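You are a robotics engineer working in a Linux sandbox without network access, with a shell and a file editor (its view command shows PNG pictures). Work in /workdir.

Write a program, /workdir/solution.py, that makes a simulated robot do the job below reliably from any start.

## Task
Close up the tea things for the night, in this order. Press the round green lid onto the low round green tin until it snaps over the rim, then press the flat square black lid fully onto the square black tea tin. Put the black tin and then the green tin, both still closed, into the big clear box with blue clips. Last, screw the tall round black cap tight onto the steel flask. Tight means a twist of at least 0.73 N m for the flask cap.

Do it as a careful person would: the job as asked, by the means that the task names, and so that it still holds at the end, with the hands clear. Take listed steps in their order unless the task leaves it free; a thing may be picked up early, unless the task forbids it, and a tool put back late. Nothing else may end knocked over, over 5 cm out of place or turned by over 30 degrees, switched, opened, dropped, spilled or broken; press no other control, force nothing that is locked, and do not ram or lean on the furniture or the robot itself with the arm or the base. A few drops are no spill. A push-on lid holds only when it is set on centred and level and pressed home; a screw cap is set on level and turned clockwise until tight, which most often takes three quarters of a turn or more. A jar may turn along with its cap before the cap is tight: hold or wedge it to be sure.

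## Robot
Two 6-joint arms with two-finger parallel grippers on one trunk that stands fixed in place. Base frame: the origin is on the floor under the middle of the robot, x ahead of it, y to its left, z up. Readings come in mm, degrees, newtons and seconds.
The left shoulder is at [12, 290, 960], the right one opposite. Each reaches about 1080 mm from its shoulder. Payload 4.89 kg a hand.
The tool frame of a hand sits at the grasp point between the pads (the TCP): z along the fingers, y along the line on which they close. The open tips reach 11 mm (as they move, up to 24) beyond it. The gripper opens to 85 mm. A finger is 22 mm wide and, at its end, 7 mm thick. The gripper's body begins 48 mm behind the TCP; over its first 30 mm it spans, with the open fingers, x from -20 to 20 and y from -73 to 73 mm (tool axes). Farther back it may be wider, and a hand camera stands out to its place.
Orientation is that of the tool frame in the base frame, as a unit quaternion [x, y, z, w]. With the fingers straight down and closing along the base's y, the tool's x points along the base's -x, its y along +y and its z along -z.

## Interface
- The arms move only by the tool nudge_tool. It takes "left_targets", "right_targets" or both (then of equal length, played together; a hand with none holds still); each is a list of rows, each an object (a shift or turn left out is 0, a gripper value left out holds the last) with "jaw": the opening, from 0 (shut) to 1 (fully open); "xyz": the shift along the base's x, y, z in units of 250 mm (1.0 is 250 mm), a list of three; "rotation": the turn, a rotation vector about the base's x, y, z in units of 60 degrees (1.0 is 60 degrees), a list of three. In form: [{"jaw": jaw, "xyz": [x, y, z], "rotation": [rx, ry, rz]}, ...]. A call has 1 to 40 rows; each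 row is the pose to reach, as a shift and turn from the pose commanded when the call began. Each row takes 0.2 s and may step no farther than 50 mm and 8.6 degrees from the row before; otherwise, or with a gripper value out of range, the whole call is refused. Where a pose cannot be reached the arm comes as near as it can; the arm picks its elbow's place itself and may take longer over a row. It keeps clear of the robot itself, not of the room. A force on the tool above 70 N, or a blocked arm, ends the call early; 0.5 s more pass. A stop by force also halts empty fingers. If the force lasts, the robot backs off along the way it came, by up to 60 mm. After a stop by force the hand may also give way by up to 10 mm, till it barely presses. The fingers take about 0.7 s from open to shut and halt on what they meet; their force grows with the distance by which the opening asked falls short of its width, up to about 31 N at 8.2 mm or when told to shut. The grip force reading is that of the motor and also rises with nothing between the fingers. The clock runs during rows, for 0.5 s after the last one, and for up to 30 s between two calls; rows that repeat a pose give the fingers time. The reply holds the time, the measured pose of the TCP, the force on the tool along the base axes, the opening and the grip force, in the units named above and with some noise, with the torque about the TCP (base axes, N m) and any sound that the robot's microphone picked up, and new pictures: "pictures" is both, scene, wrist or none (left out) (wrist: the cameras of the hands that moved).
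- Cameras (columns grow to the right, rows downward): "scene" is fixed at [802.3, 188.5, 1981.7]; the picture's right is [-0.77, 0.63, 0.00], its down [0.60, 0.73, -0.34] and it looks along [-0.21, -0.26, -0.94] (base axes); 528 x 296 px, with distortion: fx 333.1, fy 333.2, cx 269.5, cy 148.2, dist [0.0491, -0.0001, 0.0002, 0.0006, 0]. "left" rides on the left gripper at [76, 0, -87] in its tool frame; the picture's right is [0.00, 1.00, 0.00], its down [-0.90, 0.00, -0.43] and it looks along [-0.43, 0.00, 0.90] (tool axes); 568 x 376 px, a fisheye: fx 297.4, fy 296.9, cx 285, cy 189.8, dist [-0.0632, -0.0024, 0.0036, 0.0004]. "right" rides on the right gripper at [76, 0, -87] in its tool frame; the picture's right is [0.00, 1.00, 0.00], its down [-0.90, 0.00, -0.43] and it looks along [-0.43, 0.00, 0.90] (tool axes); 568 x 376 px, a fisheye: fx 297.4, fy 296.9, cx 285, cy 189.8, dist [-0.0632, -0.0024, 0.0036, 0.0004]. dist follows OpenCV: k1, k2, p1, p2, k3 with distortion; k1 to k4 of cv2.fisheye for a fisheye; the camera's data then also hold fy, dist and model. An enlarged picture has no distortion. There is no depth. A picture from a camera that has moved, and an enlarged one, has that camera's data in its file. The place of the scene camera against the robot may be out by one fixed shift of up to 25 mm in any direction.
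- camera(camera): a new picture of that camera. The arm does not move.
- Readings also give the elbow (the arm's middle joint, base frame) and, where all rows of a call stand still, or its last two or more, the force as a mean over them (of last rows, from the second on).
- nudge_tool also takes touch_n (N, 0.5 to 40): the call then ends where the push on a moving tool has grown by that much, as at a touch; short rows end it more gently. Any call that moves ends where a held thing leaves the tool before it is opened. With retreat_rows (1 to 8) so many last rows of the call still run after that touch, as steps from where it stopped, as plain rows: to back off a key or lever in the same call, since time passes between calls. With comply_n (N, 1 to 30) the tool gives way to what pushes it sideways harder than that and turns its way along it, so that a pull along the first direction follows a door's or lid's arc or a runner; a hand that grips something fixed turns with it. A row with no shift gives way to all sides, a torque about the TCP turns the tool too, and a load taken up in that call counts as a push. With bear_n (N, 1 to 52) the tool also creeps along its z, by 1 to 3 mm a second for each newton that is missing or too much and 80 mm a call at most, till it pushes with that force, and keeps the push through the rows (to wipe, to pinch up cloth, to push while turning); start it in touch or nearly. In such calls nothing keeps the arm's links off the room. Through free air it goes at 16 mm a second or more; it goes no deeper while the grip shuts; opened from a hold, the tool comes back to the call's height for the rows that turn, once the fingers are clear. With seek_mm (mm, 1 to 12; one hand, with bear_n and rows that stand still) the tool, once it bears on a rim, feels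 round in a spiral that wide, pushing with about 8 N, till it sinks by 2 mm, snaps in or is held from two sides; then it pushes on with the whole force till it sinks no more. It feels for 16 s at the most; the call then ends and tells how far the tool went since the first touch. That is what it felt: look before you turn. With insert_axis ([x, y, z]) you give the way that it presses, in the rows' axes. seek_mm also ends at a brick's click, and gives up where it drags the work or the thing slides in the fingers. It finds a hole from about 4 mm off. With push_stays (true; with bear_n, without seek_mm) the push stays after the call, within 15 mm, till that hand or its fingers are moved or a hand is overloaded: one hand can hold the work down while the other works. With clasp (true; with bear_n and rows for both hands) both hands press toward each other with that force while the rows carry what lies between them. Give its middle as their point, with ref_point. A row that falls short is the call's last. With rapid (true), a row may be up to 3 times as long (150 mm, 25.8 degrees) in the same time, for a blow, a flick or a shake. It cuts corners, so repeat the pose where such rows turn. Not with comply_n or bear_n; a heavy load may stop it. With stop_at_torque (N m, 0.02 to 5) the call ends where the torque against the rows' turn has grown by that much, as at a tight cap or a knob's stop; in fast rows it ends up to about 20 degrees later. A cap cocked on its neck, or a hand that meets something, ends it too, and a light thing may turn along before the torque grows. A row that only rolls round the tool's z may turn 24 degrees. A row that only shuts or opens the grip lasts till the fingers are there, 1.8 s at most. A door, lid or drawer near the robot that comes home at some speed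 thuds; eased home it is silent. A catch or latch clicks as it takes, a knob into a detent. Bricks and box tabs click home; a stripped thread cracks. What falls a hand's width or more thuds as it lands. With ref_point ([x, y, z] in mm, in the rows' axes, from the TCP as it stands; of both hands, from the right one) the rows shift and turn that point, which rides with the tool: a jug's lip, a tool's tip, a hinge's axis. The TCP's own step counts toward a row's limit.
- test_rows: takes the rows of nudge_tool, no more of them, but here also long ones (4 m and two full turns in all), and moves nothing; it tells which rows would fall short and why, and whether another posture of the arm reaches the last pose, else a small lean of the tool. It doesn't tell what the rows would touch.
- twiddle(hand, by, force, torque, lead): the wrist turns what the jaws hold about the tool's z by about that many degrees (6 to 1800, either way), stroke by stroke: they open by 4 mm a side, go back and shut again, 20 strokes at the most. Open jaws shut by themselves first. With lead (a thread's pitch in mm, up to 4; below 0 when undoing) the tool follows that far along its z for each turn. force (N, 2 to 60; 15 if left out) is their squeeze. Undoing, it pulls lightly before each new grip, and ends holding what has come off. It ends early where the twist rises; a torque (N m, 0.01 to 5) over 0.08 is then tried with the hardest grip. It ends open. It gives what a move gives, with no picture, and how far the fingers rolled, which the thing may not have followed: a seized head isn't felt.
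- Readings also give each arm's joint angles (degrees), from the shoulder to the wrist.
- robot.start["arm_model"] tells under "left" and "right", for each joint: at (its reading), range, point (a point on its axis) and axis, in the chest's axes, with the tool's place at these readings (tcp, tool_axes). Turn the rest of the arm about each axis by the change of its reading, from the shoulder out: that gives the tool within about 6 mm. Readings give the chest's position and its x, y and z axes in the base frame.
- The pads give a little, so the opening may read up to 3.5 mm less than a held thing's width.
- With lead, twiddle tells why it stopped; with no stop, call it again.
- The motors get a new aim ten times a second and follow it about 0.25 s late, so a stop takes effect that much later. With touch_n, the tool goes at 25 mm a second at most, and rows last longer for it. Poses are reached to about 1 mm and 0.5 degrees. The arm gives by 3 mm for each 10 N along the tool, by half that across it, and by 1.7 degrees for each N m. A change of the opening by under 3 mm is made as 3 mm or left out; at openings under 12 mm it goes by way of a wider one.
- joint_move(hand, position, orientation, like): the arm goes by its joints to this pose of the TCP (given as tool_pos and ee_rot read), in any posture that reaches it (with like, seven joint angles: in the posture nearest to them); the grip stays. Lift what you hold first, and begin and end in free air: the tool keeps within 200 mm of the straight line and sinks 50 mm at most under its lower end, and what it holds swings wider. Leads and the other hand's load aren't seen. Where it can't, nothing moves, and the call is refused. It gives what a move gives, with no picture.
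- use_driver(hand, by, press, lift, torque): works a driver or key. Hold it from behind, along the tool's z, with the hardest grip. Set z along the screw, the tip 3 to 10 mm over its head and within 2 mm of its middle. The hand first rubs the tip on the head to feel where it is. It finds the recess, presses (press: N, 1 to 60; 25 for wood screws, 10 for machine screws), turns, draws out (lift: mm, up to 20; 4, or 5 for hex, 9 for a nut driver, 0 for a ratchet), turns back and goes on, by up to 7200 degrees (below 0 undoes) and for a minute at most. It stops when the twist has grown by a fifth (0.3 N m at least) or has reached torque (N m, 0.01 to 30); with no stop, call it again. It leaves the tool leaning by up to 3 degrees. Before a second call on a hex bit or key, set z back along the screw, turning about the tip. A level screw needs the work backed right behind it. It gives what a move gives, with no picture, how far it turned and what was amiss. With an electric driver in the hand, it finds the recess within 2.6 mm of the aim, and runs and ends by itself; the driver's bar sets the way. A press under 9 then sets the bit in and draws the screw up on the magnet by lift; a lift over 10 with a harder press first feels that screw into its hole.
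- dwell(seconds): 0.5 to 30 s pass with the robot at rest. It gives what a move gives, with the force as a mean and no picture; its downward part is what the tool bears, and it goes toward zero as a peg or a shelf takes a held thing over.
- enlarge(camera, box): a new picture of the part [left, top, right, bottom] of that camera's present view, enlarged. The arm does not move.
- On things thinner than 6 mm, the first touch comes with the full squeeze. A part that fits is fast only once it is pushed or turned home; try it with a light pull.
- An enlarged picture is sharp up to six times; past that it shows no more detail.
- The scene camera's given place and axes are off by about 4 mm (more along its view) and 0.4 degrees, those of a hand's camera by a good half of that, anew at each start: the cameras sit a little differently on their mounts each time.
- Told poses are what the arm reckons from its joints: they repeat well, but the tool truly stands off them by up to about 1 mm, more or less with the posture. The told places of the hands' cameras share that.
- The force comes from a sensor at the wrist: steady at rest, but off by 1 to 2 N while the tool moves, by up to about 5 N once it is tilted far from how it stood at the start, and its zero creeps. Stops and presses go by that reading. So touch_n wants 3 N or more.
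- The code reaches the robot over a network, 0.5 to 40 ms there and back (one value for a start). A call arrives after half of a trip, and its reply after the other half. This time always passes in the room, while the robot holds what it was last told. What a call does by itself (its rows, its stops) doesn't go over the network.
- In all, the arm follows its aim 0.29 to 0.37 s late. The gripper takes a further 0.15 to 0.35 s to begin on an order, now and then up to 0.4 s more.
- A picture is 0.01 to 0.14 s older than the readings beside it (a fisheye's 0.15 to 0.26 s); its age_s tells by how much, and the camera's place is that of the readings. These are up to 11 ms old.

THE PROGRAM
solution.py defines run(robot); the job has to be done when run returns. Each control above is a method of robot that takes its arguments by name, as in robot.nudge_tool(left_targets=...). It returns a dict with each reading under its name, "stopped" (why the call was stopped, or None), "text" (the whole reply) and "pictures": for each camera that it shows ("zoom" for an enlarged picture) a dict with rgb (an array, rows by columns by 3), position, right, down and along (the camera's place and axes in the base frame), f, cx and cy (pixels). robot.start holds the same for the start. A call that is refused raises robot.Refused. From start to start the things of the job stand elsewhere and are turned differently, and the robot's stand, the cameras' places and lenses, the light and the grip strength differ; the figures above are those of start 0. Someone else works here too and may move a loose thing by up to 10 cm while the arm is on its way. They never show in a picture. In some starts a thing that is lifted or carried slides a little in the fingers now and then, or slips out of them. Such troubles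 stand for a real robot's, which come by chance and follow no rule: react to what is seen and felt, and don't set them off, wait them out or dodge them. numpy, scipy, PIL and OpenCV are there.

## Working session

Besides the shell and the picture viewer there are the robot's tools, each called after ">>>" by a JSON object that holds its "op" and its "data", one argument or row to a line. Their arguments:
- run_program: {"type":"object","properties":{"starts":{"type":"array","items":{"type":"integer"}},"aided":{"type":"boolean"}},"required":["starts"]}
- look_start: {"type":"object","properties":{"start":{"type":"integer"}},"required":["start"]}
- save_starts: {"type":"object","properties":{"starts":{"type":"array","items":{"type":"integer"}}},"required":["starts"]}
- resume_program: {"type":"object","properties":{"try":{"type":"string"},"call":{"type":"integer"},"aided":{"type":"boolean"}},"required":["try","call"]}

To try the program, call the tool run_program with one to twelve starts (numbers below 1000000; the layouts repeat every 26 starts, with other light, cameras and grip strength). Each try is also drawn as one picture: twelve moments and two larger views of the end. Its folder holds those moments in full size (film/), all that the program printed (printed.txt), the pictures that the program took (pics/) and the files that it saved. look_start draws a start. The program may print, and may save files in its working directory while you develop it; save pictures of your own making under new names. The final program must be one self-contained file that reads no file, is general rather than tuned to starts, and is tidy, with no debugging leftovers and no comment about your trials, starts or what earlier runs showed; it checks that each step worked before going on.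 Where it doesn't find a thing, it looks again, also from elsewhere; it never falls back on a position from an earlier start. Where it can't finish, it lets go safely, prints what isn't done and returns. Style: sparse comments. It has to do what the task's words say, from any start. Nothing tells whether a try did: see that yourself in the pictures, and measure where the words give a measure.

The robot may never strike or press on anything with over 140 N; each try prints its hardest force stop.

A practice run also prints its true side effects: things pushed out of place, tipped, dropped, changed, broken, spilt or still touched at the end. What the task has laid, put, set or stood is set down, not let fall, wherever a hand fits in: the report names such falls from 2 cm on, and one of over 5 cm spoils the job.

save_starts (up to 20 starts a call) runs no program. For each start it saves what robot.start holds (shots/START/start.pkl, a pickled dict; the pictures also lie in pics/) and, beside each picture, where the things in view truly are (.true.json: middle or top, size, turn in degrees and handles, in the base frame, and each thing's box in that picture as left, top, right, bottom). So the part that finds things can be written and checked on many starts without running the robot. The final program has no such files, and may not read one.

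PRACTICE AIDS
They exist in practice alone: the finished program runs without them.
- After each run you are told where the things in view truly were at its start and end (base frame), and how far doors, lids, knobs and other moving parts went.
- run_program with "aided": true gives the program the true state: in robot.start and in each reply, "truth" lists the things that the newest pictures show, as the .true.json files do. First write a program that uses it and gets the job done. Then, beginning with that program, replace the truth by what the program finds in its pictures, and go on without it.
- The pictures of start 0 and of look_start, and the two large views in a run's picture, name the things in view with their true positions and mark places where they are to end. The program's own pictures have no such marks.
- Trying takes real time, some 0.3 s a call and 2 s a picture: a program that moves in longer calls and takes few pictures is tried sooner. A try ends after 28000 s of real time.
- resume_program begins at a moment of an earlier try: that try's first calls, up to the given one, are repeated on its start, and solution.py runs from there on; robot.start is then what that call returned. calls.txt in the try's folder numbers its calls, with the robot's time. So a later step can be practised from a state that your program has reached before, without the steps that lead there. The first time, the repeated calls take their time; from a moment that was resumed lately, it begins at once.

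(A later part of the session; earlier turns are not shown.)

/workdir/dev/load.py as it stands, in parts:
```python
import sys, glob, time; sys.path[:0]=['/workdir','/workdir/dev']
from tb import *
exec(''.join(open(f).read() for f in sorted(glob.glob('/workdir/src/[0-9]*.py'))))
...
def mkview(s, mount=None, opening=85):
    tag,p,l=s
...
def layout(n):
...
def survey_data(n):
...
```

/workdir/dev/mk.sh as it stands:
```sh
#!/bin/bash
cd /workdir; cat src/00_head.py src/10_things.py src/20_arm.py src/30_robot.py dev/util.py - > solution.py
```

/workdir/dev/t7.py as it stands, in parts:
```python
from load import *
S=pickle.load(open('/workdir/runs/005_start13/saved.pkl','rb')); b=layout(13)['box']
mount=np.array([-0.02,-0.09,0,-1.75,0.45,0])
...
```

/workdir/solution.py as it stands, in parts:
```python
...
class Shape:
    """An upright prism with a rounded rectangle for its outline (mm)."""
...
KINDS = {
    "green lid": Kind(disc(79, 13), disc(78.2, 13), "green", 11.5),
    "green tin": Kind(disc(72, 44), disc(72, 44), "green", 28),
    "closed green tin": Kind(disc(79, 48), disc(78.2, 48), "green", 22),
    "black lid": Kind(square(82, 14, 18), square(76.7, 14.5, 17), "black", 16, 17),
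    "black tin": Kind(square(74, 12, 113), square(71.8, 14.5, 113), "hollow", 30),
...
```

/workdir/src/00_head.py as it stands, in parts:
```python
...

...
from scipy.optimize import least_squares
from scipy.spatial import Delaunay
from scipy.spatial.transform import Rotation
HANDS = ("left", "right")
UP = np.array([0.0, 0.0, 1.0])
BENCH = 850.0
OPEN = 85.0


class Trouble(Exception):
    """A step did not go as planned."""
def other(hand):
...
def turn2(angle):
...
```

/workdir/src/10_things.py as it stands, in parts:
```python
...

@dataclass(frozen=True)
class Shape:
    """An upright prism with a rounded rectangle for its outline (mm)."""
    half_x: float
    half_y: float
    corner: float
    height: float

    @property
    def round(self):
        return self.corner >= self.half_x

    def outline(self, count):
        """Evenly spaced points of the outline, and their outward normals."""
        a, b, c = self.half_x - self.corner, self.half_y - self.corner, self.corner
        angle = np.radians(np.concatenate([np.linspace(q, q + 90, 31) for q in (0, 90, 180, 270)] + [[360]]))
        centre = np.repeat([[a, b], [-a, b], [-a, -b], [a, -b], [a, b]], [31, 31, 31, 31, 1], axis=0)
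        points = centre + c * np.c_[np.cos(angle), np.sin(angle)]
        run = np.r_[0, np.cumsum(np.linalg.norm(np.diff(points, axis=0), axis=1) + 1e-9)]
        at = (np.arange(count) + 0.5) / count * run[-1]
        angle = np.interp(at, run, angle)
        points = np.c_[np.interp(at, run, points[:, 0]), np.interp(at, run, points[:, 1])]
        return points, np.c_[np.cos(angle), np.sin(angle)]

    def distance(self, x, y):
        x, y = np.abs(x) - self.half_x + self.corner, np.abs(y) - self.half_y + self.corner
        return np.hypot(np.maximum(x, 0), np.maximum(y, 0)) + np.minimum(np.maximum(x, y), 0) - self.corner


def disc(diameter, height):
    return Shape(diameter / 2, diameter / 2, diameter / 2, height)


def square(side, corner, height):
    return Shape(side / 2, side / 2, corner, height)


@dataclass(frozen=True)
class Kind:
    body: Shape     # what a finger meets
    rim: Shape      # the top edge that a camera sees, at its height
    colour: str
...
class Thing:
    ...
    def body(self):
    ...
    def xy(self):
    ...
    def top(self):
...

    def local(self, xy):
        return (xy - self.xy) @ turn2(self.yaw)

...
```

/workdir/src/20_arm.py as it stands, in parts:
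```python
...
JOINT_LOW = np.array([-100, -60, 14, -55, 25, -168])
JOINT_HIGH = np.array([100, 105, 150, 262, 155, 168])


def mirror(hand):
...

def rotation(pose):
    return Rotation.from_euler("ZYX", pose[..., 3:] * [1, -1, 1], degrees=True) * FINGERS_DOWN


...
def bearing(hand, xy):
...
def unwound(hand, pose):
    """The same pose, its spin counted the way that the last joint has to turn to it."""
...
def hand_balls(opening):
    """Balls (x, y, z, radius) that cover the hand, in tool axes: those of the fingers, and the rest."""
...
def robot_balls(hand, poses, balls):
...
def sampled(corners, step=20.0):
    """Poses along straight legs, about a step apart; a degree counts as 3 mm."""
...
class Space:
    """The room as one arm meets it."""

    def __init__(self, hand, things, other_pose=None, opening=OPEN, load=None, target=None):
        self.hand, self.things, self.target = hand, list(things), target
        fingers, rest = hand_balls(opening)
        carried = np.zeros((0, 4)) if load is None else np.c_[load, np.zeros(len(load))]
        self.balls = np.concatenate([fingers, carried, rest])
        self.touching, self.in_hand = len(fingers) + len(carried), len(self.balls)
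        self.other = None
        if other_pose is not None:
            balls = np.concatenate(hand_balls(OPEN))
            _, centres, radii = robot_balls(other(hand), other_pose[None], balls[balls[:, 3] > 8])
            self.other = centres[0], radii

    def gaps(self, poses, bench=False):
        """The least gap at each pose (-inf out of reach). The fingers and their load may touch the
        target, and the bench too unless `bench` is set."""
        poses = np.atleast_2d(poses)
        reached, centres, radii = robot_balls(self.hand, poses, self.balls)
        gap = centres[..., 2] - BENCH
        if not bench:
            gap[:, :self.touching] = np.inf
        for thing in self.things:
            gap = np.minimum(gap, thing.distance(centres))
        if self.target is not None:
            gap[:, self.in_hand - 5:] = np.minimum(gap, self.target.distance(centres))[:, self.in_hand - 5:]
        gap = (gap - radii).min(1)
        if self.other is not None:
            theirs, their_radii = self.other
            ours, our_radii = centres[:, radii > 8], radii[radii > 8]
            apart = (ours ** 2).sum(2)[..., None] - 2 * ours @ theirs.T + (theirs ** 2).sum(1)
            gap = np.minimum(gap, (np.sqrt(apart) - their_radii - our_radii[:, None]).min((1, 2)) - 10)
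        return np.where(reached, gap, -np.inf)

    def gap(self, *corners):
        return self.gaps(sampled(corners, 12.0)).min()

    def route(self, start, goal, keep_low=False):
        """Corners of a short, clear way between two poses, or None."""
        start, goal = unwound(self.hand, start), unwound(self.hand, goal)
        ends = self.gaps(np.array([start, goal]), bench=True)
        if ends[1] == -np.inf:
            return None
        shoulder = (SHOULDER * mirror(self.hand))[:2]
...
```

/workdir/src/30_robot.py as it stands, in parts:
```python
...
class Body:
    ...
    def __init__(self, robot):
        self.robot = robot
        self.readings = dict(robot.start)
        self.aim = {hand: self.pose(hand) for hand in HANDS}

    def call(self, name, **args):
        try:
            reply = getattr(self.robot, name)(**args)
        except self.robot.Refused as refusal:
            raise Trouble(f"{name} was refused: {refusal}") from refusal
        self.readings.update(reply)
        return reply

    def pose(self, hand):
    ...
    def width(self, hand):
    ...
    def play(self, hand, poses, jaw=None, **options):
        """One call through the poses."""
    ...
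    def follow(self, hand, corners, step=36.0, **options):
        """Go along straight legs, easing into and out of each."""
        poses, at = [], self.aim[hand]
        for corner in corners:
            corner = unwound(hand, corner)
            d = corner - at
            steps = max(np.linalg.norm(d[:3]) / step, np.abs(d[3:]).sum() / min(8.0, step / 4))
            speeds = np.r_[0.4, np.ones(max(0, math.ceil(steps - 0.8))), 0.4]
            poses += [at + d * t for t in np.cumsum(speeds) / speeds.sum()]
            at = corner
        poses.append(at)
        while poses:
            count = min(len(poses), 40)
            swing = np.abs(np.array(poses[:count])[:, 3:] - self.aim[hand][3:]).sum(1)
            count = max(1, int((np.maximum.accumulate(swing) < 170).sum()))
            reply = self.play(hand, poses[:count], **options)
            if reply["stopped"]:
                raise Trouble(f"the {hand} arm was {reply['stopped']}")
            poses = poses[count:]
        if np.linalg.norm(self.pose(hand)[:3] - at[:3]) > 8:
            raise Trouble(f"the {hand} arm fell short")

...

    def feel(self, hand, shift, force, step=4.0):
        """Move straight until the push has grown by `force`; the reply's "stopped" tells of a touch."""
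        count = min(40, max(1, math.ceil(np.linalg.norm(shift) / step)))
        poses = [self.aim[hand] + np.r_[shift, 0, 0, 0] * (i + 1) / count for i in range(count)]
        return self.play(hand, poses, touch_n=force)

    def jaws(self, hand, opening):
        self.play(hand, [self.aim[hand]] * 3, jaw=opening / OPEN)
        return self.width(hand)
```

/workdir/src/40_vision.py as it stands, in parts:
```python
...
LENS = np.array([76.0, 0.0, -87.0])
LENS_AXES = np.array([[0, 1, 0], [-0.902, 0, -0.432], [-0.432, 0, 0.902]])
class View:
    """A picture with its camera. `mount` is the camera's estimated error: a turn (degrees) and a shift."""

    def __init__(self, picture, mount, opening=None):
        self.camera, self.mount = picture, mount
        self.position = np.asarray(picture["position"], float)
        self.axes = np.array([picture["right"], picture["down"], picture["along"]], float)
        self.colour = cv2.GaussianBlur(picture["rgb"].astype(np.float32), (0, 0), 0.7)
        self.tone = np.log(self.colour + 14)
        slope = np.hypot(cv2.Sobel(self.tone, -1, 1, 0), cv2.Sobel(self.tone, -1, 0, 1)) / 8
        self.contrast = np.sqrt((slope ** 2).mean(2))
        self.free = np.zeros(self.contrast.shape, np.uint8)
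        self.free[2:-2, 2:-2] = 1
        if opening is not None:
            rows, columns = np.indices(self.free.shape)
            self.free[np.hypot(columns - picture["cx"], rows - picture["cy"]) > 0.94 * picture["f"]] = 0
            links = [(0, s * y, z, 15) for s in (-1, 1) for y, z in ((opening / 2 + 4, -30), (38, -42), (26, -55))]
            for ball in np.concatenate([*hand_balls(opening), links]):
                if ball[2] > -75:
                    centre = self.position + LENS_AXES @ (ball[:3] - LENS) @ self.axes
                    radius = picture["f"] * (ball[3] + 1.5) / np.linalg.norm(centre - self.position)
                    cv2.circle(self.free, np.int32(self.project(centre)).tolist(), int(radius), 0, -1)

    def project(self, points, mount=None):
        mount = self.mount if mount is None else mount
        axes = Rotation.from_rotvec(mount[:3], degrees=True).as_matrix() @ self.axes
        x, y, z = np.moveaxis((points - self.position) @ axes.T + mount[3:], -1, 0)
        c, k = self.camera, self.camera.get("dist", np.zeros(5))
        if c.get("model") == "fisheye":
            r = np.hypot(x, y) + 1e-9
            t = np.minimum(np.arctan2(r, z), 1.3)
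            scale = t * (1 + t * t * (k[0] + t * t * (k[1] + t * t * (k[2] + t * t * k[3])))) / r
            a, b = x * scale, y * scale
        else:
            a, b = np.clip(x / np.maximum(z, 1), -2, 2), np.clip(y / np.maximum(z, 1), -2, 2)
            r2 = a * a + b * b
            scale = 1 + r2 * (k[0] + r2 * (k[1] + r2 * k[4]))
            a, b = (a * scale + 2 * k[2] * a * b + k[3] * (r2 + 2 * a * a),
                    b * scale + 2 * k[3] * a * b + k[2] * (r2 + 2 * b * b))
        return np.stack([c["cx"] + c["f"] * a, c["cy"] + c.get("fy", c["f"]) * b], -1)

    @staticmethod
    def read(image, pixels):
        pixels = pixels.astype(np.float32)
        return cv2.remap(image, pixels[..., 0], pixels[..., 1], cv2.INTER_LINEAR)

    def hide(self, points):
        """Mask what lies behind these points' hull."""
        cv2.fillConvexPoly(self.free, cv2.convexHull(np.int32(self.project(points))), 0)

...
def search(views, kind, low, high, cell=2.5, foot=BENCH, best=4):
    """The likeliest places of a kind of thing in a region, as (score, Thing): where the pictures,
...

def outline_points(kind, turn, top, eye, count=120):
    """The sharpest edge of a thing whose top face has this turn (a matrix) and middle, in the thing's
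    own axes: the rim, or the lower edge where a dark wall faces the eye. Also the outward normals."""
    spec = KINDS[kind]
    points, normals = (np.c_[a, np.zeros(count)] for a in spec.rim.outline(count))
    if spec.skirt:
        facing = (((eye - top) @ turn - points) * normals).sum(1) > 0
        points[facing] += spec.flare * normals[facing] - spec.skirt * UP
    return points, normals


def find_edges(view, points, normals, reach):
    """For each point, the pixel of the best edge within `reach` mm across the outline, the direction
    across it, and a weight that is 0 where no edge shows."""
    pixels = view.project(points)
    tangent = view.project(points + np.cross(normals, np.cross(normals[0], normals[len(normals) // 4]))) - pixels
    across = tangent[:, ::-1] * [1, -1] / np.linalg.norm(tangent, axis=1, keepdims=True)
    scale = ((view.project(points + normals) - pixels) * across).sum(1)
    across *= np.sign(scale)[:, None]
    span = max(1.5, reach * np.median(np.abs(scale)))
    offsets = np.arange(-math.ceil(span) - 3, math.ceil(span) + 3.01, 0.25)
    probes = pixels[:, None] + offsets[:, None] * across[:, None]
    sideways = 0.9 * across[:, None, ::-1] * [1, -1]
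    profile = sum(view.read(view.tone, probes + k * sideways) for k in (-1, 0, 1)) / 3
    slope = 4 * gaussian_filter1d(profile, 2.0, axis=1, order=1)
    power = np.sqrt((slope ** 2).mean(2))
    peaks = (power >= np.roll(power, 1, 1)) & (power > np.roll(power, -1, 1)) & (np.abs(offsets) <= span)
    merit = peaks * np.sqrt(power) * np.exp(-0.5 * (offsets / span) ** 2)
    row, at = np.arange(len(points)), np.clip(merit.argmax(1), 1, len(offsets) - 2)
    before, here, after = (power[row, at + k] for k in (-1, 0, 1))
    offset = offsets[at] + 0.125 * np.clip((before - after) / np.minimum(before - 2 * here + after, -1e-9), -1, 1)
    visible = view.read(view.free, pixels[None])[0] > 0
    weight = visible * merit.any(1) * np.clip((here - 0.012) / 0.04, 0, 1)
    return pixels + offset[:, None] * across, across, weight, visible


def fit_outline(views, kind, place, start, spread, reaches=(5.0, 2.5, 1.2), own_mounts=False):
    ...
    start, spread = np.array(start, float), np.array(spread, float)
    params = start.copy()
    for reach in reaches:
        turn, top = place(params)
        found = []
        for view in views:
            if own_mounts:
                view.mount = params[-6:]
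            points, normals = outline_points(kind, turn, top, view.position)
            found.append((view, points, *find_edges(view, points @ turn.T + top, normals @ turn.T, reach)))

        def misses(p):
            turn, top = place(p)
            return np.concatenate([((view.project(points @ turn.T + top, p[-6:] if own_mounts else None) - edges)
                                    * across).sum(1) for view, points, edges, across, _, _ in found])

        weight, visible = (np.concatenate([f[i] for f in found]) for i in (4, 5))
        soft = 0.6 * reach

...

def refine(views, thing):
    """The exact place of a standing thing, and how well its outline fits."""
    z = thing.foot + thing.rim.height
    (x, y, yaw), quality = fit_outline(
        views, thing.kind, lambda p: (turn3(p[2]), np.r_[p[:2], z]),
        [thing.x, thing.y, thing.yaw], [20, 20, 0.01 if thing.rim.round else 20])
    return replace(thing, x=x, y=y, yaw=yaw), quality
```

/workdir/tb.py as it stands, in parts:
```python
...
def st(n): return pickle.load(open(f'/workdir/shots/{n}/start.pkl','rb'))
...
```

```bash
cd /workdir/dev; cat > t8.py <<'E'
from load import *
K=KINDS['box']
for rim in (Shape(157.5,108,42,100),Shape(153.5,104,38,100),Shape(161,111,44,100)):
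  KINDS['box']=replace(K,rim=rim); R=[]
  for n in range(26,46):
    S=survey_data(n); b=layout(n)['box']
    V=[mkview(s) for i,s in enumerate(S) if i not in (2,6)]
    s,t=search(V,'box',b.xy-60,b.xy+60,cell=2.5)[0]
    u,q=refine(V,t)
    R.append([s,*(t.xy-b.xy),t.yaw,q,*(u.xy-b.xy),u.yaw])
  R=np.array(R); print(rim); print(R.mean(0)); print(R.std(0)); print(np.abs(R).max(0))
KINDS['box']=K
S=pickle.load(open('/workdir/runs/005_start13/saved.pkl','rb')); b=layout(13)['box']
for s in S[:2]:
    v=mkview(s,np.array([-0.02,-0.09,0,-1.75,0.45,0]))
    sc,t=search([v],'box',b.xy-60,b.xy+60,cell=2.5)[0]; u,q=refine([v],t); print(sc,t.xy-b.xy,t.yaw,q,u.xy-b.xy,u.yaw)
E
python t8.py; sed -n '/^def run/,$p' ../runs/007_start13/solution.py; cut -c1-300 ../runs/007_start13/printed.txt | head -40
```

```text
Shape(half_x=157.5, half_y=108, corner=42, height=100)
[ 0.62 -3.25  6.5   0.    0.76 -2.97  5.84 -0.09]
[0.03 3.27 2.   0.   0.07 3.47 2.13 0.46]
[ 0.68 10.   10.    0.    0.87 10.04  9.18  1.04]
Shape(half_x=153.5, half_y=104, corner=38, height=100)
[ 0.58 -6.62  7.12  0.15  0.72 -6.73  7.15  0.03]
[0.03 3.29 2.41 0.65 0.05 3.37 2.57 0.63]
[ 0.63 12.5  12.5   3.    0.82 13.35 11.07  2.52]
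Shape(half_x=161, half_y=111, corner=44, height=100)
[ 0.61 -2.5   4.5   0.    0.69 -4.19  3.91  0.03]
[0.04 2.96 3.5  0.   0.07 3.02 3.61 0.53]
[ 0.66  7.5  15.    0.    0.81 10.6  13.64  1.54]
0.8807899951934814 [0. 0.] 0.0 0.8888888888888888 [-0.6   0.33] -0.5695975395999321
0.8369548916816711 [ 2.5 -5. ] 0.0 0.8962264150943396 [ 2.49 -2.35] -0.12256118861341773
def run(robot):
    b = Body(robot); h = 'right'
    N = ('steel flask', 'flask cap')
    for i in range(12):
        a = b.aim[h]
        r = b.play(h, [a + [0, 0, 0, -k, 0, 0] for k in (1, 2, 3, 3, 3)])
        print(i, round(b.pose(h)[3], 1), r['right_moment'], r['right_mean force'], r['right_grip_width'], 'L', r['left_moment'], r.get('heard'), r['stopped'])
        if i % 2: pic(b, h, 'turn', *N)
0 -151.5 [-0.17, 0.23, 0.61] [-3.24, 0.0, 3.8] 74.5 L [-0.2, -0.13, -0.83] None None
Traceback (most recent call last):
  File "solution.py", line 437, in run
    print(i, round(b.pose(h)[3], 1), r['right_moment'], r['right_mean force'], r['right_grip_width'], 'L', r['left_moment'], r.get('heard'), r['stopped'])
                                                        ~^^^^^^^^^^^^^^^^^^^^
KeyError: 'right_mean force'
```

```bash
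cd /workdir; sed -n '/^def run/,$p' runs/006_start13/solution.py; cut -c1-420 runs/006_start13/printed.txt | head -40; cat runs/006_start13/calls.txt | tail -22 | cut -c1-200; python - <<'E'
import pickle
S=pickle.load(open('runs/014_start13/saved.pkl','rb'))
print(S[0][1].keys(), S[0][1].get('age_s')); print(S[0][2].keys()); print(S[0][2]['truth'][:2])
E
ls runs/014_start13/pics; cat runs/014_start13/pics/*.json | head -50
```

```text
def run(robot):
    b = Body(robot); h = 'right'
    N = ('steel flask', 'flask cap')
    b.follow(h, [make_pose((720, 10), 1175, 100)]); b.settle(h, make_pose((720, 10), 1175, 100)); pic(b, h, 'over', *N)
    print(brief(b.feel(h, [0, 0, -60], 4, 3), h)); pic(b, h, 'on', *N)
    for i in range(14):
        a = b.aim[h]
        r = b.play(h, [a + [0, 0, 0, -6 * k, 0, 0] for k in (1, 2, 3, 3, 3)], bear_n=5)
        print(i, round(b.pose(h)[3]), brief(r, h)[:260], '\n     L', b.readings['left_moment'], b.readings['left_ft_force'], [l for l in r['text'].split('\n') if 'heard' in l])
        if i % 3 == 2: pic(b, h, 'turn', *N)
        if abs(b.readings['right_moment'][2]) > 1.0: break
    pic(b, h, 'turn', *N)
over [('steel flask', [720.0, 9.0, 990.0], 52.0, 0), ('flask cap', [720.0, 9.0, 1167.0], -73.0, 0)]
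t: 65.0 | tool_pos: [719.9, 10.2, 1145.5] | ee_rot: [0.768, -0.641, -0.001, 0.002] | ft_force: [0.5, -0.8, -2.1] | moment: [-0.22, -0.1, -0.06] | grip_width: 74.8 | finger_force: 27.1 | joint angles: [23.3, 46.6, 0.0, 23.0, 69.5, 89.9, -77.0] | stopped in row 11 (right hand): the force on the tool changed by as much as was asked; the commanded pose now lies on the row's line, as far along as the tool got
on [('steel flask', [719.0, 10.0, 991.0], 52.0, 0), ('flask cap', [720.0, 9.0, 1137.0], -76.0, 1)]
0 82 t: 66.6 | tool_pos: [719.3, 10.0, 1144.7] | ee_rot: [-0.657, 0.754, 0.0, -0.002] | ft_force: [1.5, 0.4, 3.6] | mean force: [1.45, 0.12, 4.72] | moment: [0.0, 0.14, 0.08] | grip_width: 74.8 | finger_force: 26.9 | joint angles: [23.3, 46.5, 0.0, 23.3, 69.7, 90.1 
     L [-0.26, -0.3, -0.33] [-2.4, 1.3, -7.1] []
1 64 t: 68.2 | tool_pos: [719.5, 10.0, 1144.5] | ee_rot: [-0.533, 0.846, 0.0, -0.002] | ft_force: [1.9, 1.2, 5.3] | mean force: [1.75, 0.7, 4.77] | moment: [-0.1, 0.17, 0.08] | grip_width: 74.8 | finger_force: 26.7 | joint angles: [23.3, 46.7, 0.0, 23.1, 69.5, 90.1 
     L [-0.26, -0.34, -0.32] [-2.5, 1.2, -7.6] []
2 46 t: 69.8 | tool_pos: [719.7, 9.7, 1144.3] | ee_rot: [-0.392, 0.92, 0.0, -0.002] | ft_force: [3.0, 0.7, 5.4] | mean force: [2.79, 0.6, 4.6] | moment: [0.03, 0.23, 0.05] | grip_width: 74.8 | finger_force: 27.3 | joint angles: [23.3, 46.5, 0.0, 23.5, 69.8, 90.0, - 
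     L [-0.24, -0.25, -0.24] [-3.2, 1.3, -7.7] []
turn [('steel flask', [719.0, 9.0, 990.0], 51.0, 0), ('flask cap', [719.0, 9.0, 1136.0], -130.0, 0)]
3 28 t: 71.4 | tool_pos: [720.3, 9.5, 1144.0] | ee_rot: [-0.243, 0.97, 0.001, -0.002] | ft_force: [2.3, 0.4, 3.6] | mean force: [2.38, 0.38, 3.74] | moment: [-0.05, 0.2, 0.08] | grip_width: 74.8 | finger_force: 26.8 | joint angles: [23.2, 46.6, 0.0, 23.4, 69.8, 89. 
     L [-0.24, -0.32, -0.29] [-2.1, 1.7, -7.6] []
4 10 t: 73.0 | tool_pos: [720.3, 9.3, 1143.8] | ee_rot: [-0.091, 0.996, 0.001, -0.001] | ft_force: [1.6, -0.4, 5.6] | mean force: [2.27, -0.42, 5.47] | moment: [0.05, 0.09, 0.09] | grip_width: 74.8 | finger_force: 27.0 | joint angles: [23.2, 46.3, 0.0, 23.9, 70.1,  
     L [-0.27, -0.34, -0.35] [-2.4, 2.8, -8.2] []
5 -8 t: 74.6 | tool_pos: [720.2, 9.4, 1143.6] | ee_rot: [0.069, 0.998, 0.001, -0.001] | ft_force: [3.2, -1.3, 3.9] | mean force: [2.62, -0.55, 4.65] | moment: [0.01, 0.31, 0.09] | grip_width: 74.8 | finger_force: 27.2 | joint angles: [23.2, 46.2, 0.0, 24.2, 70.3, 8 
     L [-0.31, -0.52, -0.32] [-2.2, 3.4, -7.1] []
turn [('steel flask', [719.0, 10.0, 990.0], 51.0, 0), ('flask cap', [719.0, 10.0, 1135.0], 176.0, 0)]
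6 -26 t: 76.2 | tool_pos: [720.1, 9.4, 1143.5] | ee_rot: [0.223, 0.975, 0.0, 0.001] | ft_force: [1.7, -2.3, 3.7] | mean force: [1.41, -1.87, 4.19] | moment: [0.03, 0.1, 0.08] | grip_width: 74.8 | finger_force: 27.3 | joint angles: [23.3, 46.1, 0.0, 24.4, 70.5, 90.0, 
     L [-0.31, -0.27, -0.35] [-1.2, 4.4, -7.2] []
7 -44 t: 77.7 | tool_pos: [720.0, 9.4, 1143.4] | ee_rot: [0.374, 0.928, 0.0, 0.001] | ft_force: [0.0, -3.1, 3.7] | mean force: [0.46, -2.82, 3.83] | moment: [0.13, -0.01, 0.08] | grip_width: 74.8 | finger_force: 27.4 | joint angles: [23.3, 46.1, 0.0, 24.5, 70.6, 90. 
     L [-0.36, -0.19, -0.34] [-0.2, 4.5, -7.1] []
8 -62 t: 79.3 | tool_pos: [720.0, 9.4, 1143.3] | ee_rot: [0.513, 0.858, -0.001, 0.001] | ft_force: [0.2, -2.4, 3.9] | mean force: [0.15, -2.68, 4.23] | moment: [-0.04, 0.11, 0.09] | grip_width: 74.8 | finger_force: 27.0 | joint angles: [23.3, 46.0, 0.0, 24.6, 70.6,  
     L [-0.36, -0.22, -0.31] [0.4, 5.1, -7.5] []
turn [('steel flask', [720.0, 10.0, 990.0], 51.0, 0), ('flask cap', [719.0, 11.0, 1135.0], 122.0, 0)]
9 -80 t: 80.9 | tool_pos: [719.8, 9.4, 1143.1] | ee_rot: [0.641, 0.767, 0.0, 0.001] | ft_force: [0.1, -2.8, 3.1] | mean force: [-0.17, -3.04, 4.07] | moment: [-0.03, 0.13, 0.08] | grip_width: 74.8 | finger_force: 27.4 | joint angles: [23.3, 45.9, 0.0, 24.9, 70.9, 90 
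     L [-0.35, -0.14, -0.36] [0.6, 5.7, -6.8] []
10 -98 t: 82.5 | tool_pos: [719.3, 9.0, 1142.8] | ee_rot: [0.753, 0.657, 0.0, 0.002] | ft_force: [-0.7, -3.8, 2.3] | mean force: [-0.62, -3.56, 2.99] | moment: [0.1, 0.11, 0.09] | grip_width: 74.8 | finger_force: 26.7 | joint angles: [23.3, 45.7, 0.0, 25.3, 71.1, 90. 
     L [-0.35, -0.14, -0.32] [1.2, 5.4, -6.9] []
11 -116 t: 84.1 | tool_pos: [718.9, 9.0, 1142.5] | ee_rot: [0.847, 0.532, 0.001, 0.002] | ft_force: [-1.3, -3.3, 4.7] | mean force: [-1.25, -3.06, 4.23] | moment: [0.02, 0.02, 0.08] | grip_width: 74.8 | finger_force: 27.1 | joint angles: [23.3, 45.5, 0.0, 25.7, 71.4,  
     L [-0.32, -0.11, -0.35] [0.7, 6.1, -7.1] []
turn [('steel flask', [720.0, 10.0, 990.0], 51.0, 0), ('flask cap', [720.0, 11.0, 1134.0], 68.0, 0)]
12 -134 t: 85.7 | tool_pos: [719.2, 9.1, 1142.3] | ee_rot: [0.92, 0.392, 0.001, 0.002] | ft_force: [-2.2, -3.0, 2.6] | mean force: [-1.97, -2.6, 3.71] | moment: [0.08, 0.1, 0.09] | grip_width: 74.8 | finger_force: 27.2 | joint angles: [23.3, 45.7, 0.0, 25.4, 71.2, 90. 
     L [-0.39, -0.13, -0.4] [2.3, 5.7, -7.0] []
13 -151 t: 87.3 | tool_pos: [718.8, 9.3, 1142.2] | ee_rot: [0.969, 0.249, 0.001, 0.001] | ft_force: [-0.9, -3.5, 5.8] | mean force: [-1.74, -3.07, 4.61] | moment: [0.01, 0.24, 0.56] | grip_width: 74.8 | finger_force: 26.9 | joint angles: [23.4, 45.5, 0.0, 25.8, 71.4,  
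     L [-0.37, -0.13, -0.87] [2.4, 6.2, -7.4] []
turn [('steel flask', [720.0, 10.0, 990.0], 51.0, 0), ('flask cap', [720.0, 10.0, 1134.0], 33.0, 0)]
33 62.2 s camera
34 65.0 s nudge_tool
35 65.0 s camera
36 66.6 s nudge_tool
37 68.2 s nudge_tool
38 69.8 s nudge_tool
39 69.8 s camera
40 71.4 s nudge_tool
41 73.0 s nudge_tool
42 74.6 s nudge_tool
43 74.6 s camera
44 76.2 s nudge_tool
45 77.7 s nudge_tool
46 79.3 s nudge_tool
47 79.3 s camera
48 80.9 s nudge_tool
49 82.5 s nudge_tool
50 84.1 s nudge_tool
51 84.1 s camera
52 85.7 s nudge_tool
53 87.3 s nudge_tool
54 87.3 s camera
dict_keys(['position', 'right', 'down', 'along', 'f', 'cx', 'cy', 'fy', 'dist', 'model', 'age_s', 'rgb']) 0.161
dict_keys(['stopped', 'text', 'taken', 'truth'])
[{'name': 'matcha tin', 'centre': [494.0, 424.0, 872.0], 'size': [72.0, 72.0, 44.0], 'yaw': -113.0, 'tilt': 0, 'foot_top_z': [850.0, 894.0]}, {'name': 'tea tin', 'centre': [811.0, 297.0, 906.0], 'size': [74.0, 74.0, 113.0], 'yaw': -73.0, 'tilt': 0, 'foot_top_z': [850.0, 963.0]}]
000_left.json
000_left.png
000_right.json
000_right.png
000_scene.json
000_scene.png
047_right.json
047_right.png
{"position": [242.8, 221.3, 1428.0], "right": [0.0017, 1.0, 0.001], "down": [0.9016, -0.0018, 0.4325], "along": [0.4325, 0.0001, -0.9016], "f": 297.4, "cx": 285.0, "cy": 189.8, "fy": 296.9, "dist": [-0.0632, -0.0024, 0.0036, 0.0004], "model": "fisheye", "age_s": 0.234}{"position": [309.2, -46.0, 1327.2], "right": [0.0017, 1.0, 0.0003], "down": [0.902, -0.0016, 0.4319], "along": [0.4319, -0.0005, -0.902], "f": 297.4, "cx": 285.0, "cy": 189.8, "fy": 296.9, "dist": [-0.0632, -0.0024, 0.0036, 0.0004], "model": "fisheye", "age_s": 0.161}{"position": [289.5, 83.4, 2040.3], "right": [-0.0747, -0.9972, 0.0], "down": [-0.9573, 0.0717, -0.2802], "along": [0.2794,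 -0.0209, -0.9599], "f": 391.9, "cx": 269.5, "cy": 148.2, "fy": 392.0, "dist": [0.0491, -0.0001, 0.0002, 0.0006, 0], "model": "radial", "age_s": 0.084}{"position": [829.8, -325.8, 1135.7], "right": [-1.0, 0.001, 0.0014], "down": [0.0015, 0.9016, 0.4326], "along": [-0.0008, 0.4326, -0.9016], "f": 297.4, "cx": 285.0, "cy": 189.8, "fy": 296.9, "dist": [-0.0632, -0.0024, 0.0036, 0.0004], "model": "fisheye", "age_s": 0.161}
```

```bash
cd /workdir/dev; cat > t9.py <<'E'
from load import *
for n in list(range(0,20,3)):
    s=st(n)
    for h in HANDS:
        p=s['pictures'][h]; R=Rotation.from_quat(s[f'{h}_ee_rot'])
        print(n,h,R.inv().apply(np.array(p['position'])-s[f'{h}_tool_pos']),np.round(R.inv().apply(p['along']),4).tolist(),p['f'],p['cx'],p['cy'],p['rgb'].shape, s[f'{h}_tool_pos'], s['chest position'])
E
python t9.py
```

```text
0 left [ 75.8    0.33 -86.8 ] [-0.4319, 0.0016, 0.9019] 297.4 285.0 189.8 (376, 568, 3) [347.5, 171.6, 1339.7] [0.0, 0.0, 960.2]
0 right [ 75.9    0.47 -86.2 ] [-0.4315, 0.0002, 0.9021] 297.4 285.0 189.8 (376, 568, 3) [349.4, -168.6, 1283.6] [0.0, 0.0, 960.2]
3 left [ 75.43   0.25 -86.65] [-0.4288, 0.0013, 0.9035] 297.4 285.0 189.8 (376, 568, 3) [344.2, 179.6, 1300.1] [-0.2, 0.1, 959.9]
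3 right [ 75.5    0.45 -86.3 ] [-0.4292, 0.0006, 0.9032] 297.4 285.0 189.8 (376, 568, 3) [378.0, -88.7, 1285.7] [-0.2, 0.1, 959.9]
6 left [ 76.3  -0.2 -86.8] [-0.4287, 0.0004, 0.9034] 297.4 285.0 189.8 (376, 568, 3) [460.2, 320.3, 1272.4] [0.1, 0.0, 959.9]
6 right [ 76.7  -0.3 -86.2] [-0.4287, -0.0002, 0.9034] 297.4 285.0 189.8 (376, 568, 3) [378.1, -88.5, 1240.9] [0.1, 0.0, 959.9]
9 left [ 75.2  -0.4 -87.2] [-0.431, 0.0005, 0.9024] 297.4 285.0 189.8 (376, 568, 3) [427.1, 207.5, 1241.0] [0.1, 0.1, 960.0]
9 right [ 75.3  -0.7 -86.2] [-0.4318, 0.0001, 0.902] 297.4 285.0 189.8 (376, 568, 3) [364.5, -134.1, 1320.1] [0.1, 0.1, 960.0]
12 left [ 75.8   0.3 -86.9] [-0.4299, 0.0016, 0.9029] 297.4 285.0 189.8 (376, 568, 3) [390.1, 270.0, 1309.7] [-0.0, -0.2, 960.0]
12 right [ 75.2   0.4 -86.3] [-0.4296, 0.0008, 0.903] 297.4 285.0 189.8 (376, 568, 3) [380.3, -77.2, 1289.7] [-0.0, -0.2, 960.0]
15 left [ 76.1   0.5 -87. ] [-0.4307, -0.0003, 0.9024] 297.4 285.0 189.8 (376, 568, 3) [350.5, 165.9, 1292.6] [-0.1, 0.1, 960.1]
15 right [ 75.9   0.  -86.5] [-0.4303, -0.0008, 0.9027] 297.4 285.0 189.8 (376, 568, 3) [367.7, -123.6, 1316.3] [-0.1, 0.1, 960.1]
18 left [ 76.1  -0.3 -87. ] [-0.4295, 0.0, 0.903] 297.4 285.0 189.8 (376, 568, 3) [333.3, 198.4, 1314.9] [-0.1, -0.0, 960.1]
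18 right [ 76.1   -0.08 -86.  ] [-0.4306, -0.0003, 0.9026] 297.4 285.0 189.8 (376, 568, 3) [359.4, -145.8, 1311.5] [-0.1, -0.0, 960.1]
```

```bash
cd /workdir; cp -r src src_old; python - <<'E'
def sub(p, a, b):
    s = open(p).read()
    assert s.count(a) == 1, (p, a, s.count(a))
    open(p, 'w').write(s.replace(a, b))

sub('src/00_head.py', 'from scipy.spatial import Delaunay', 'from scipy.spatial import ConvexHull')
sub('src/00_head.py', 'OPEN = 85.0\n', 'BOX_FLOOR = BENCH + 3.7\nOPEN = 85.0\n')

p = 'src/10_things.py'
s = open(p).read()
a = s.index('@dataclass(frozen=True)\nclass Kind:'); b = s.index('@dataclass(frozen=True)\nclass Thing:')
s = s[:a] + '''@dataclass(frozen=True)
class Kind:
    body: Shape         # what a finger meets
    rim: Shape          # the top edge that a camera sees, at its height
    colour: str
    depth: float = 0.0  # how far below the top the fingertips grip
    skirt: float = 0.0  # the height of a dark wall under the rim


KINDS = {
    "green lid": Kind(disc(79, 13), disc(78.2, 13), "green", 11),
    "green tin": Kind(disc(72, 44), disc(72, 44), "green"),
    "closed green tin": Kind(disc(79, 48), disc(78.2, 48), "green", 22),
    "black lid": Kind(square(82, 14, 18), square(76.7, 14.5, 17), "black", 16, 17),
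    "black tin": Kind(square(74, 12, 113), square(71.8, 14.5, 113), "hollow"),
    "closed black tin": Kind(square(82, 14, 116), square(76.7, 14.5, 115), "black", 26, 17),
    "cap": Kind(disc(75, 46), disc(74.3, 46), "black", 27, 46),
    "flask": Kind(disc(78, 280), disc(48, 280), "black"),
    "closed flask": Kind(disc(78, 307), disc(74.3, 307), "black", 27, 46),
    "box": Kind(Shape(170, 118, 35, 100), Shape(157.5, 108, 42, 100), "clear"),
}
COVERS = {"green tin": "green lid", "black tin": "black lid", "flask": "cap"}
BOX_INSIDE = Shape(135, 85, 25, 0)
BOX_FLARE = 0.15


''' + s[b:]
a = s.index('    def local(self, xy):')
s = s[:a] + '''    @property
    def rim_middle(self):
        return np.array([self.x, self.y, self.foot + self.rim.height])

    def local(self, xy):
        return (xy - self.xy) @ turn2(self.yaw)

    def at(self, xy, **changes):
        return replace(self, x=float(xy[0]), y=float(xy[1]), **changes)

    def beside(self, points):
        """How far the points are from the thing's walls, sideways."""
        return self.body.distance(*np.moveaxis(self.local(points[..., :2]), -1, 0))

    def distance(self, points):
        side, above = self.beside(points), points[..., 2] - self.top
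        return np.hypot(np.maximum(side, 0), np.maximum(above, 0)) + np.minimum(np.maximum(side, above), 0)

    def hull(self, above=-np.inf):
        """Points on the surface."""
        ring = self.body.outline(24)[0] @ turn2(self.yaw).T + self.xy
        levels = np.linspace(max(self.foot, above), self.top, 2 + int(self.body.height // 60))
        return np.concatenate([np.c_[ring, np.full(len(ring), z)] for z in levels])


class OpenBox(Thing):
    """The box as a hand meets it from inside."""

    def beside(self, points):
        inside = BOX_INSIDE.distance(*np.moveaxis(self.local(points[..., :2]), -1, 0))
        rise = np.clip(points[..., 2], BOX_FLOOR, self.top) - BOX_FLOOR
        return np.maximum(super().beside(points), BOX_FLARE * rise - inside)
'''
open(p, 'w').write(s)

p = 'src/20_arm.py'
sub(p, '''    """The room as one arm meets it."""

    def __init__(self, hand, things, other_pose=None, opening=OPEN, load=None, target=None):
        self.hand, self.things, self.target = hand, list(things), target
        fingers, rest = hand_balls(opening)
''', '''    """The room as one arm meets it. Well beyond the `fence` the bench counts as full of tall things."""

    def __init__(self, hand, things, fence, other_pose, load=None, target=None):
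        self.hand, self.things, self.fence, self.target = hand, list(things), fence, target
        fingers, rest = hand_balls(OPEN)
''')
sub(p, '''        self.other = None
        if other_pose is not None:
            balls = np.concatenate(hand_balls(OPEN))
            _, centres, radii = robot_balls(other(hand), other_pose[None], balls[balls[:, 3] > 8])
            self.other = centres[0], radii
''', '''        _, centres, radii = robot_balls(other(hand), other_pose[None], rest)
        self.other = centres[0], radii
''')
sub(p, '''        for thing in self.things:
            gap = np.minimum(gap, thing.distance(centres))
''', '''        if self.fence is not None:
            beyond = (centres[..., :2] @ self.fence[:, :2].T + self.fence[:, 2]).max(2)
            gap = np.minimum(gap, np.maximum(200 - beyond, centres[..., 2] - BENCH - 320))
        for thing in self.things:
            gap = np.minimum(gap, thing.distance(centres))
''')
sub(p, '''        if self.other is not None:
            theirs, their_radii = self.other
            ours, our_radii = centres[:, radii > 8], radii[radii > 8]
            apart = (ours ** 2).sum(2)[..., None] - 2 * ours @ theirs.T + (theirs ** 2).sum(1)
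            gap = np.minimum(gap, (np.sqrt(apart) - their_radii - our_radii[:, None]).min((1, 2)) - 10)
        return np.where(reached, gap, -np.inf)

    def gap(self, *corners):
        return self.gaps(sampled(corners, 12.0)).min()
''', '''        theirs, their_radii = self.other
        ours, our_radii = centres[:, radii > 8], radii[radii > 8]
        apart = (ours ** 2).sum(2)[..., None] - 2 * ours @ theirs.T + (theirs ** 2).sum(1)
        gap = np.minimum(gap, (np.sqrt(np.abs(apart)) - their_radii - our_radii[:, None]).min((1, 2)) - 10)
        return np.where(reached, gap, -np.inf)

    def easiest(self, poses, run_up, near=None):
        """Of these poses, each entered straight from `run_up` away, the one with most room: (room, pose)."""
        poses = np.array([unwound(self.hand, pose) for pose in poses])
        room = np.min([self.gaps(backed(poses, share * run_up)) for share in (0, 0.5, 1)], 0)
        room = np.minimum(room, AMPLE_ROOM)
        spin = bearing(self.hand, poses[0, :2]) if near is None else near[3]
        best = np.argmax(room - 0.03 * np.abs(poses[:, 3] - spin))
        return room[best], poses[best]
''')
sub(p, '''def rotation(pose):''', '''def backed(poses, distance):
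    """Drawn back from a grip: upward, or level where the hand grips from the side."""
    spin, level = np.radians(poses[..., 3]), poses[..., 4] > 60
    shift = np.stack([-np.cos(spin) * level, -np.sin(spin) * level, ~level], -1)
    return poses + np.concatenate([distance * shift, 0 * shift], -1)


def rotation(pose):''')
sub(p, '''JOINT_HIGH = np.array([100, 105, 150, 262, 155, 168])
''', '''JOINT_HIGH = np.array([100, 105, 150, 262, 155, 168])
LEAST_ROOM, AMPLE_ROOM = 4.0, 25.0
''')

p = 'src/30_robot.py'
sub(p, '''        poses.append(at)
        while poses:''', '''        poses += [at, at]
        while poses:''')
sub(p, '''    def feel(self, hand, shift, force, step=4.0):
        """Move straight until the push has grown by `force`; the reply's "stopped" tells of a touch."""
        count = min(40, max(1, math.ceil(np.linalg.norm(shift) / step)))
        poses = [self.aim[hand] + np.r_[shift, 0, 0, 0] * (i + 1) / count for i in range(count)]
        return self.play(hand, poses, touch_n=force)

    def jaws(self, hand, opening):
        self.play(hand, [self.aim[hand]] * 3, jaw=opening / OPEN)
        return self.width(hand)
''', '''    def feel(self, hand, shift, force, step=4.0):
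        """Move straight until the push has grown by `force`; tells whether it did."""
        count = min(40, max(1, math.ceil(np.linalg.norm(shift) / step)))
        poses = [self.aim[hand] + np.r_[shift, 0, 0, 0] * (i + 1) / count for i in range(count)]
        stopped = self.play(hand, poses, touch_n=force)["stopped"]
        if stopped and "left the tool" in stopped:
            raise Trouble(f"the {hand} arm was {stopped}")
        return bool(stopped)

    def jaws(self, hand, opening):
        self.play(hand, [self.aim[hand]] * 3, jaw=opening / OPEN)
        return self.width(hand)

    def weight(self, hand):
        return -self.call("dwell", seconds=0.5)[f"{hand}_mean force"][2]
''')
sub(p, '''        self.readings.update(reply)
''', '''        self.readings.update(reply)
        self.snaps += "heard: snap" in reply["text"]
''')
sub(p, '''        self.aim = {hand''', '''        self.snaps = 0
        self.aim = {hand''')

p = 'src/40_vision.py'
s = open(p).read()
a = s.index('def outline_points'); b = s.index('    across = tangent[:, ::-1]')
s = s[:a] + '''def outline_points(kind, turn, top, eye, count=120):
    """The sharpest edges of a thing whose rim has this turn (a matrix) and middle, in the thing's own
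    axes: the rim, or the lower edge where a dark wall faces the eye, or the flanks for an eye below the
    rim. Also their outward normals and their directions."""
    spec, eye = KINDS[kind], (eye - top) @ turn
    if eye[2] < 0:
        radius = spec.body.half_x
        opening = math.degrees(math.acos(radius / np.linalg.norm(eye[:2])))
        flanks = [np.r_[turn2(side * opening) @ eye[:2] / np.linalg.norm(eye[:2]), 0] for side in (-1, 1)]
        normals = np.repeat(flanks, count // 2, axis=0)
        heights = np.tile(np.linspace(50, 220, count // 2), 2) - spec.rim.height
        return radius * normals + heights[:, None] * UP, normals, np.tile(UP, (count, 1))
    points, normals = (np.c_[a, np.zeros(count)] for a in spec.rim.outline(count))
    points[((eye - points) * normals).sum(1) > 0] -= spec.skirt * UP
    return points, normals, np.cross(UP, normals)


def find_edges(view, points, normals, tangents, reach, dark):
    """For each point, the pixel of the best edge within `reach` mm across the outline, the direction
    across it, a weight that is 0 where no edge shows, and whether the point is in sight."""
    pixels = view.project(points)
    tangent = view.project(points + tangents) - pixels
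''' + s[b:]
open(p, 'w').write(s)
sub(p, '''    merit = peaks * np.sqrt(power)''', '''    if dark:
        peaks &= slope.sum(2) > 0
    merit = peaks * np.sqrt(power)''')
sub(p, '''            points, normals = outline_points(kind, turn, top, view.position)
            found.append((view, points, *find_edges(view, points @ turn.T + top, normals @ turn.T, reach)))
''', '''            points, normals, tangents = outline_points(kind, turn, top, view.position)
            dark = KINDS[kind].colour == "black" and view.position[2] > top[2]
            edges = find_edges(view, points @ turn.T + top, normals @ turn.T, tangents @ turn.T, reach, dark)
            found.append((view, points, *edges))
''')
sub(p, '''    def __init__(self, picture, mount, opening=None):''', '''    def __init__(self, picture, mount, opening):''')
s = open(p).read()
a = s.index('        if opening is not None:'); b = s.index('    def project(')
s = s[:a] + '''        rows, columns = np.indices(self.free.shape)
        self.free[np.hypot(columns - picture["cx"], rows - picture["cy"]) > 0.94 * picture["f"]] = 0
        links = [(0, s * y, z, 15) for s in (-1, 1) for y, z in ((opening / 2 + 4, -30), (38, -42), (26, -55))]
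        for ball in np.concatenate([*hand_balls(opening), links]):
            if ball[2] > -75:
                centre = self.position + LENS_AXES @ (ball[:3] - LENS) @ self.axes
                radius = picture["f"] * (ball[3] + 1.5) / np.linalg.norm(centre - self.position)
                cv2.circle(self.free, np.int32(self.project(centre)).tolist(), int(radius), 0, -1)

    def project(self, points, mount=None):
        mount = self.mount if mount is None else mount
        axes = Rotation.from_rotvec(mount[:3], degrees=True).as_matrix() @ self.axes
        x, y, z = np.moveaxis((points - self.position) @ axes.T + mount[3:], -1, 0)
        c, k = self.camera, self.camera["dist"]
        r = np.hypot(x, y) + 1e-9
        t = np.minimum(np.arctan2(r, z), 1.3)
        scale = t * (1 + t * t * (k[0] + t * t * (k[1] + t * t * (k[2] + t * t * k[3])))) / r
        return np.stack([c["cx"] + c["f"] * x * scale, c["cy"] + c["fy"] * y * scale], -1)

''' + s[s.index('    @staticmethod'):]
open(p, 'w').write(s)
sub(p, '''    """A picture with its camera.''', '''    """A hand camera's picture.''')
sub(p, '''def refine(views, thing):''', '''def refine(views, thing, reaches=(5.0, 2.5, 1.2)):''')
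sub(p, '''[20, 20, 0.01 if thing.rim.round else 20])''', '''[20, 20, 0.01 if thing.rim.round else 20], reaches)''')
E
sed -i 's/85 if p.get(.model.)==.fisheye. else None/85/; s/opening if p.get(.model.)==.fisheye. else None/opening/' dev/load.py; grep -n "fit_outline" -A6 src/40_vision.py | head -30; grep -rn "heard" runs/011_start0/printed.txt | cut -c200-420
```

```text
170:def fit_outline(views, kind, place, start, spread, reaches=(5.0, 2.5, 1.2), own_mounts=False):
171-    """Fit parameters so that a thing's outline lies on the pictures' edges. `place` makes the turn and
172-    the middle of its top face of them; `spread` is how far each may plausibly be from `start`. With
173-    `own_mounts` the last six are the camera's mount. Gives them, and the share of the outline that fits."""
174-    start, spread = np.array(start, float), np.array(spread, float)
175-    params = start.copy()
176-    for reach in reaches:
--
211:    (x, y, yaw), quality = fit_outline(
212-        views, thing.kind, lambda p: (turn3(p[2]), np.r_[p[:2], z]),
213-        [thing.x, thing.y, thing.yaw], [20, 20, 0.01 if thing.rim.round else 20], reaches)
214-    return replace(thing, x=x, y=y, yaw=yaw), quality
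[7.3, 34.2, 0.0, 71.8, 106.2, 90.0, -17.5] | heard: snap | stopped in row 8 (left hand): the force on the tool changed by as much as was asked; the commanded pose now lies on the row's line, as far along as the tool got
```

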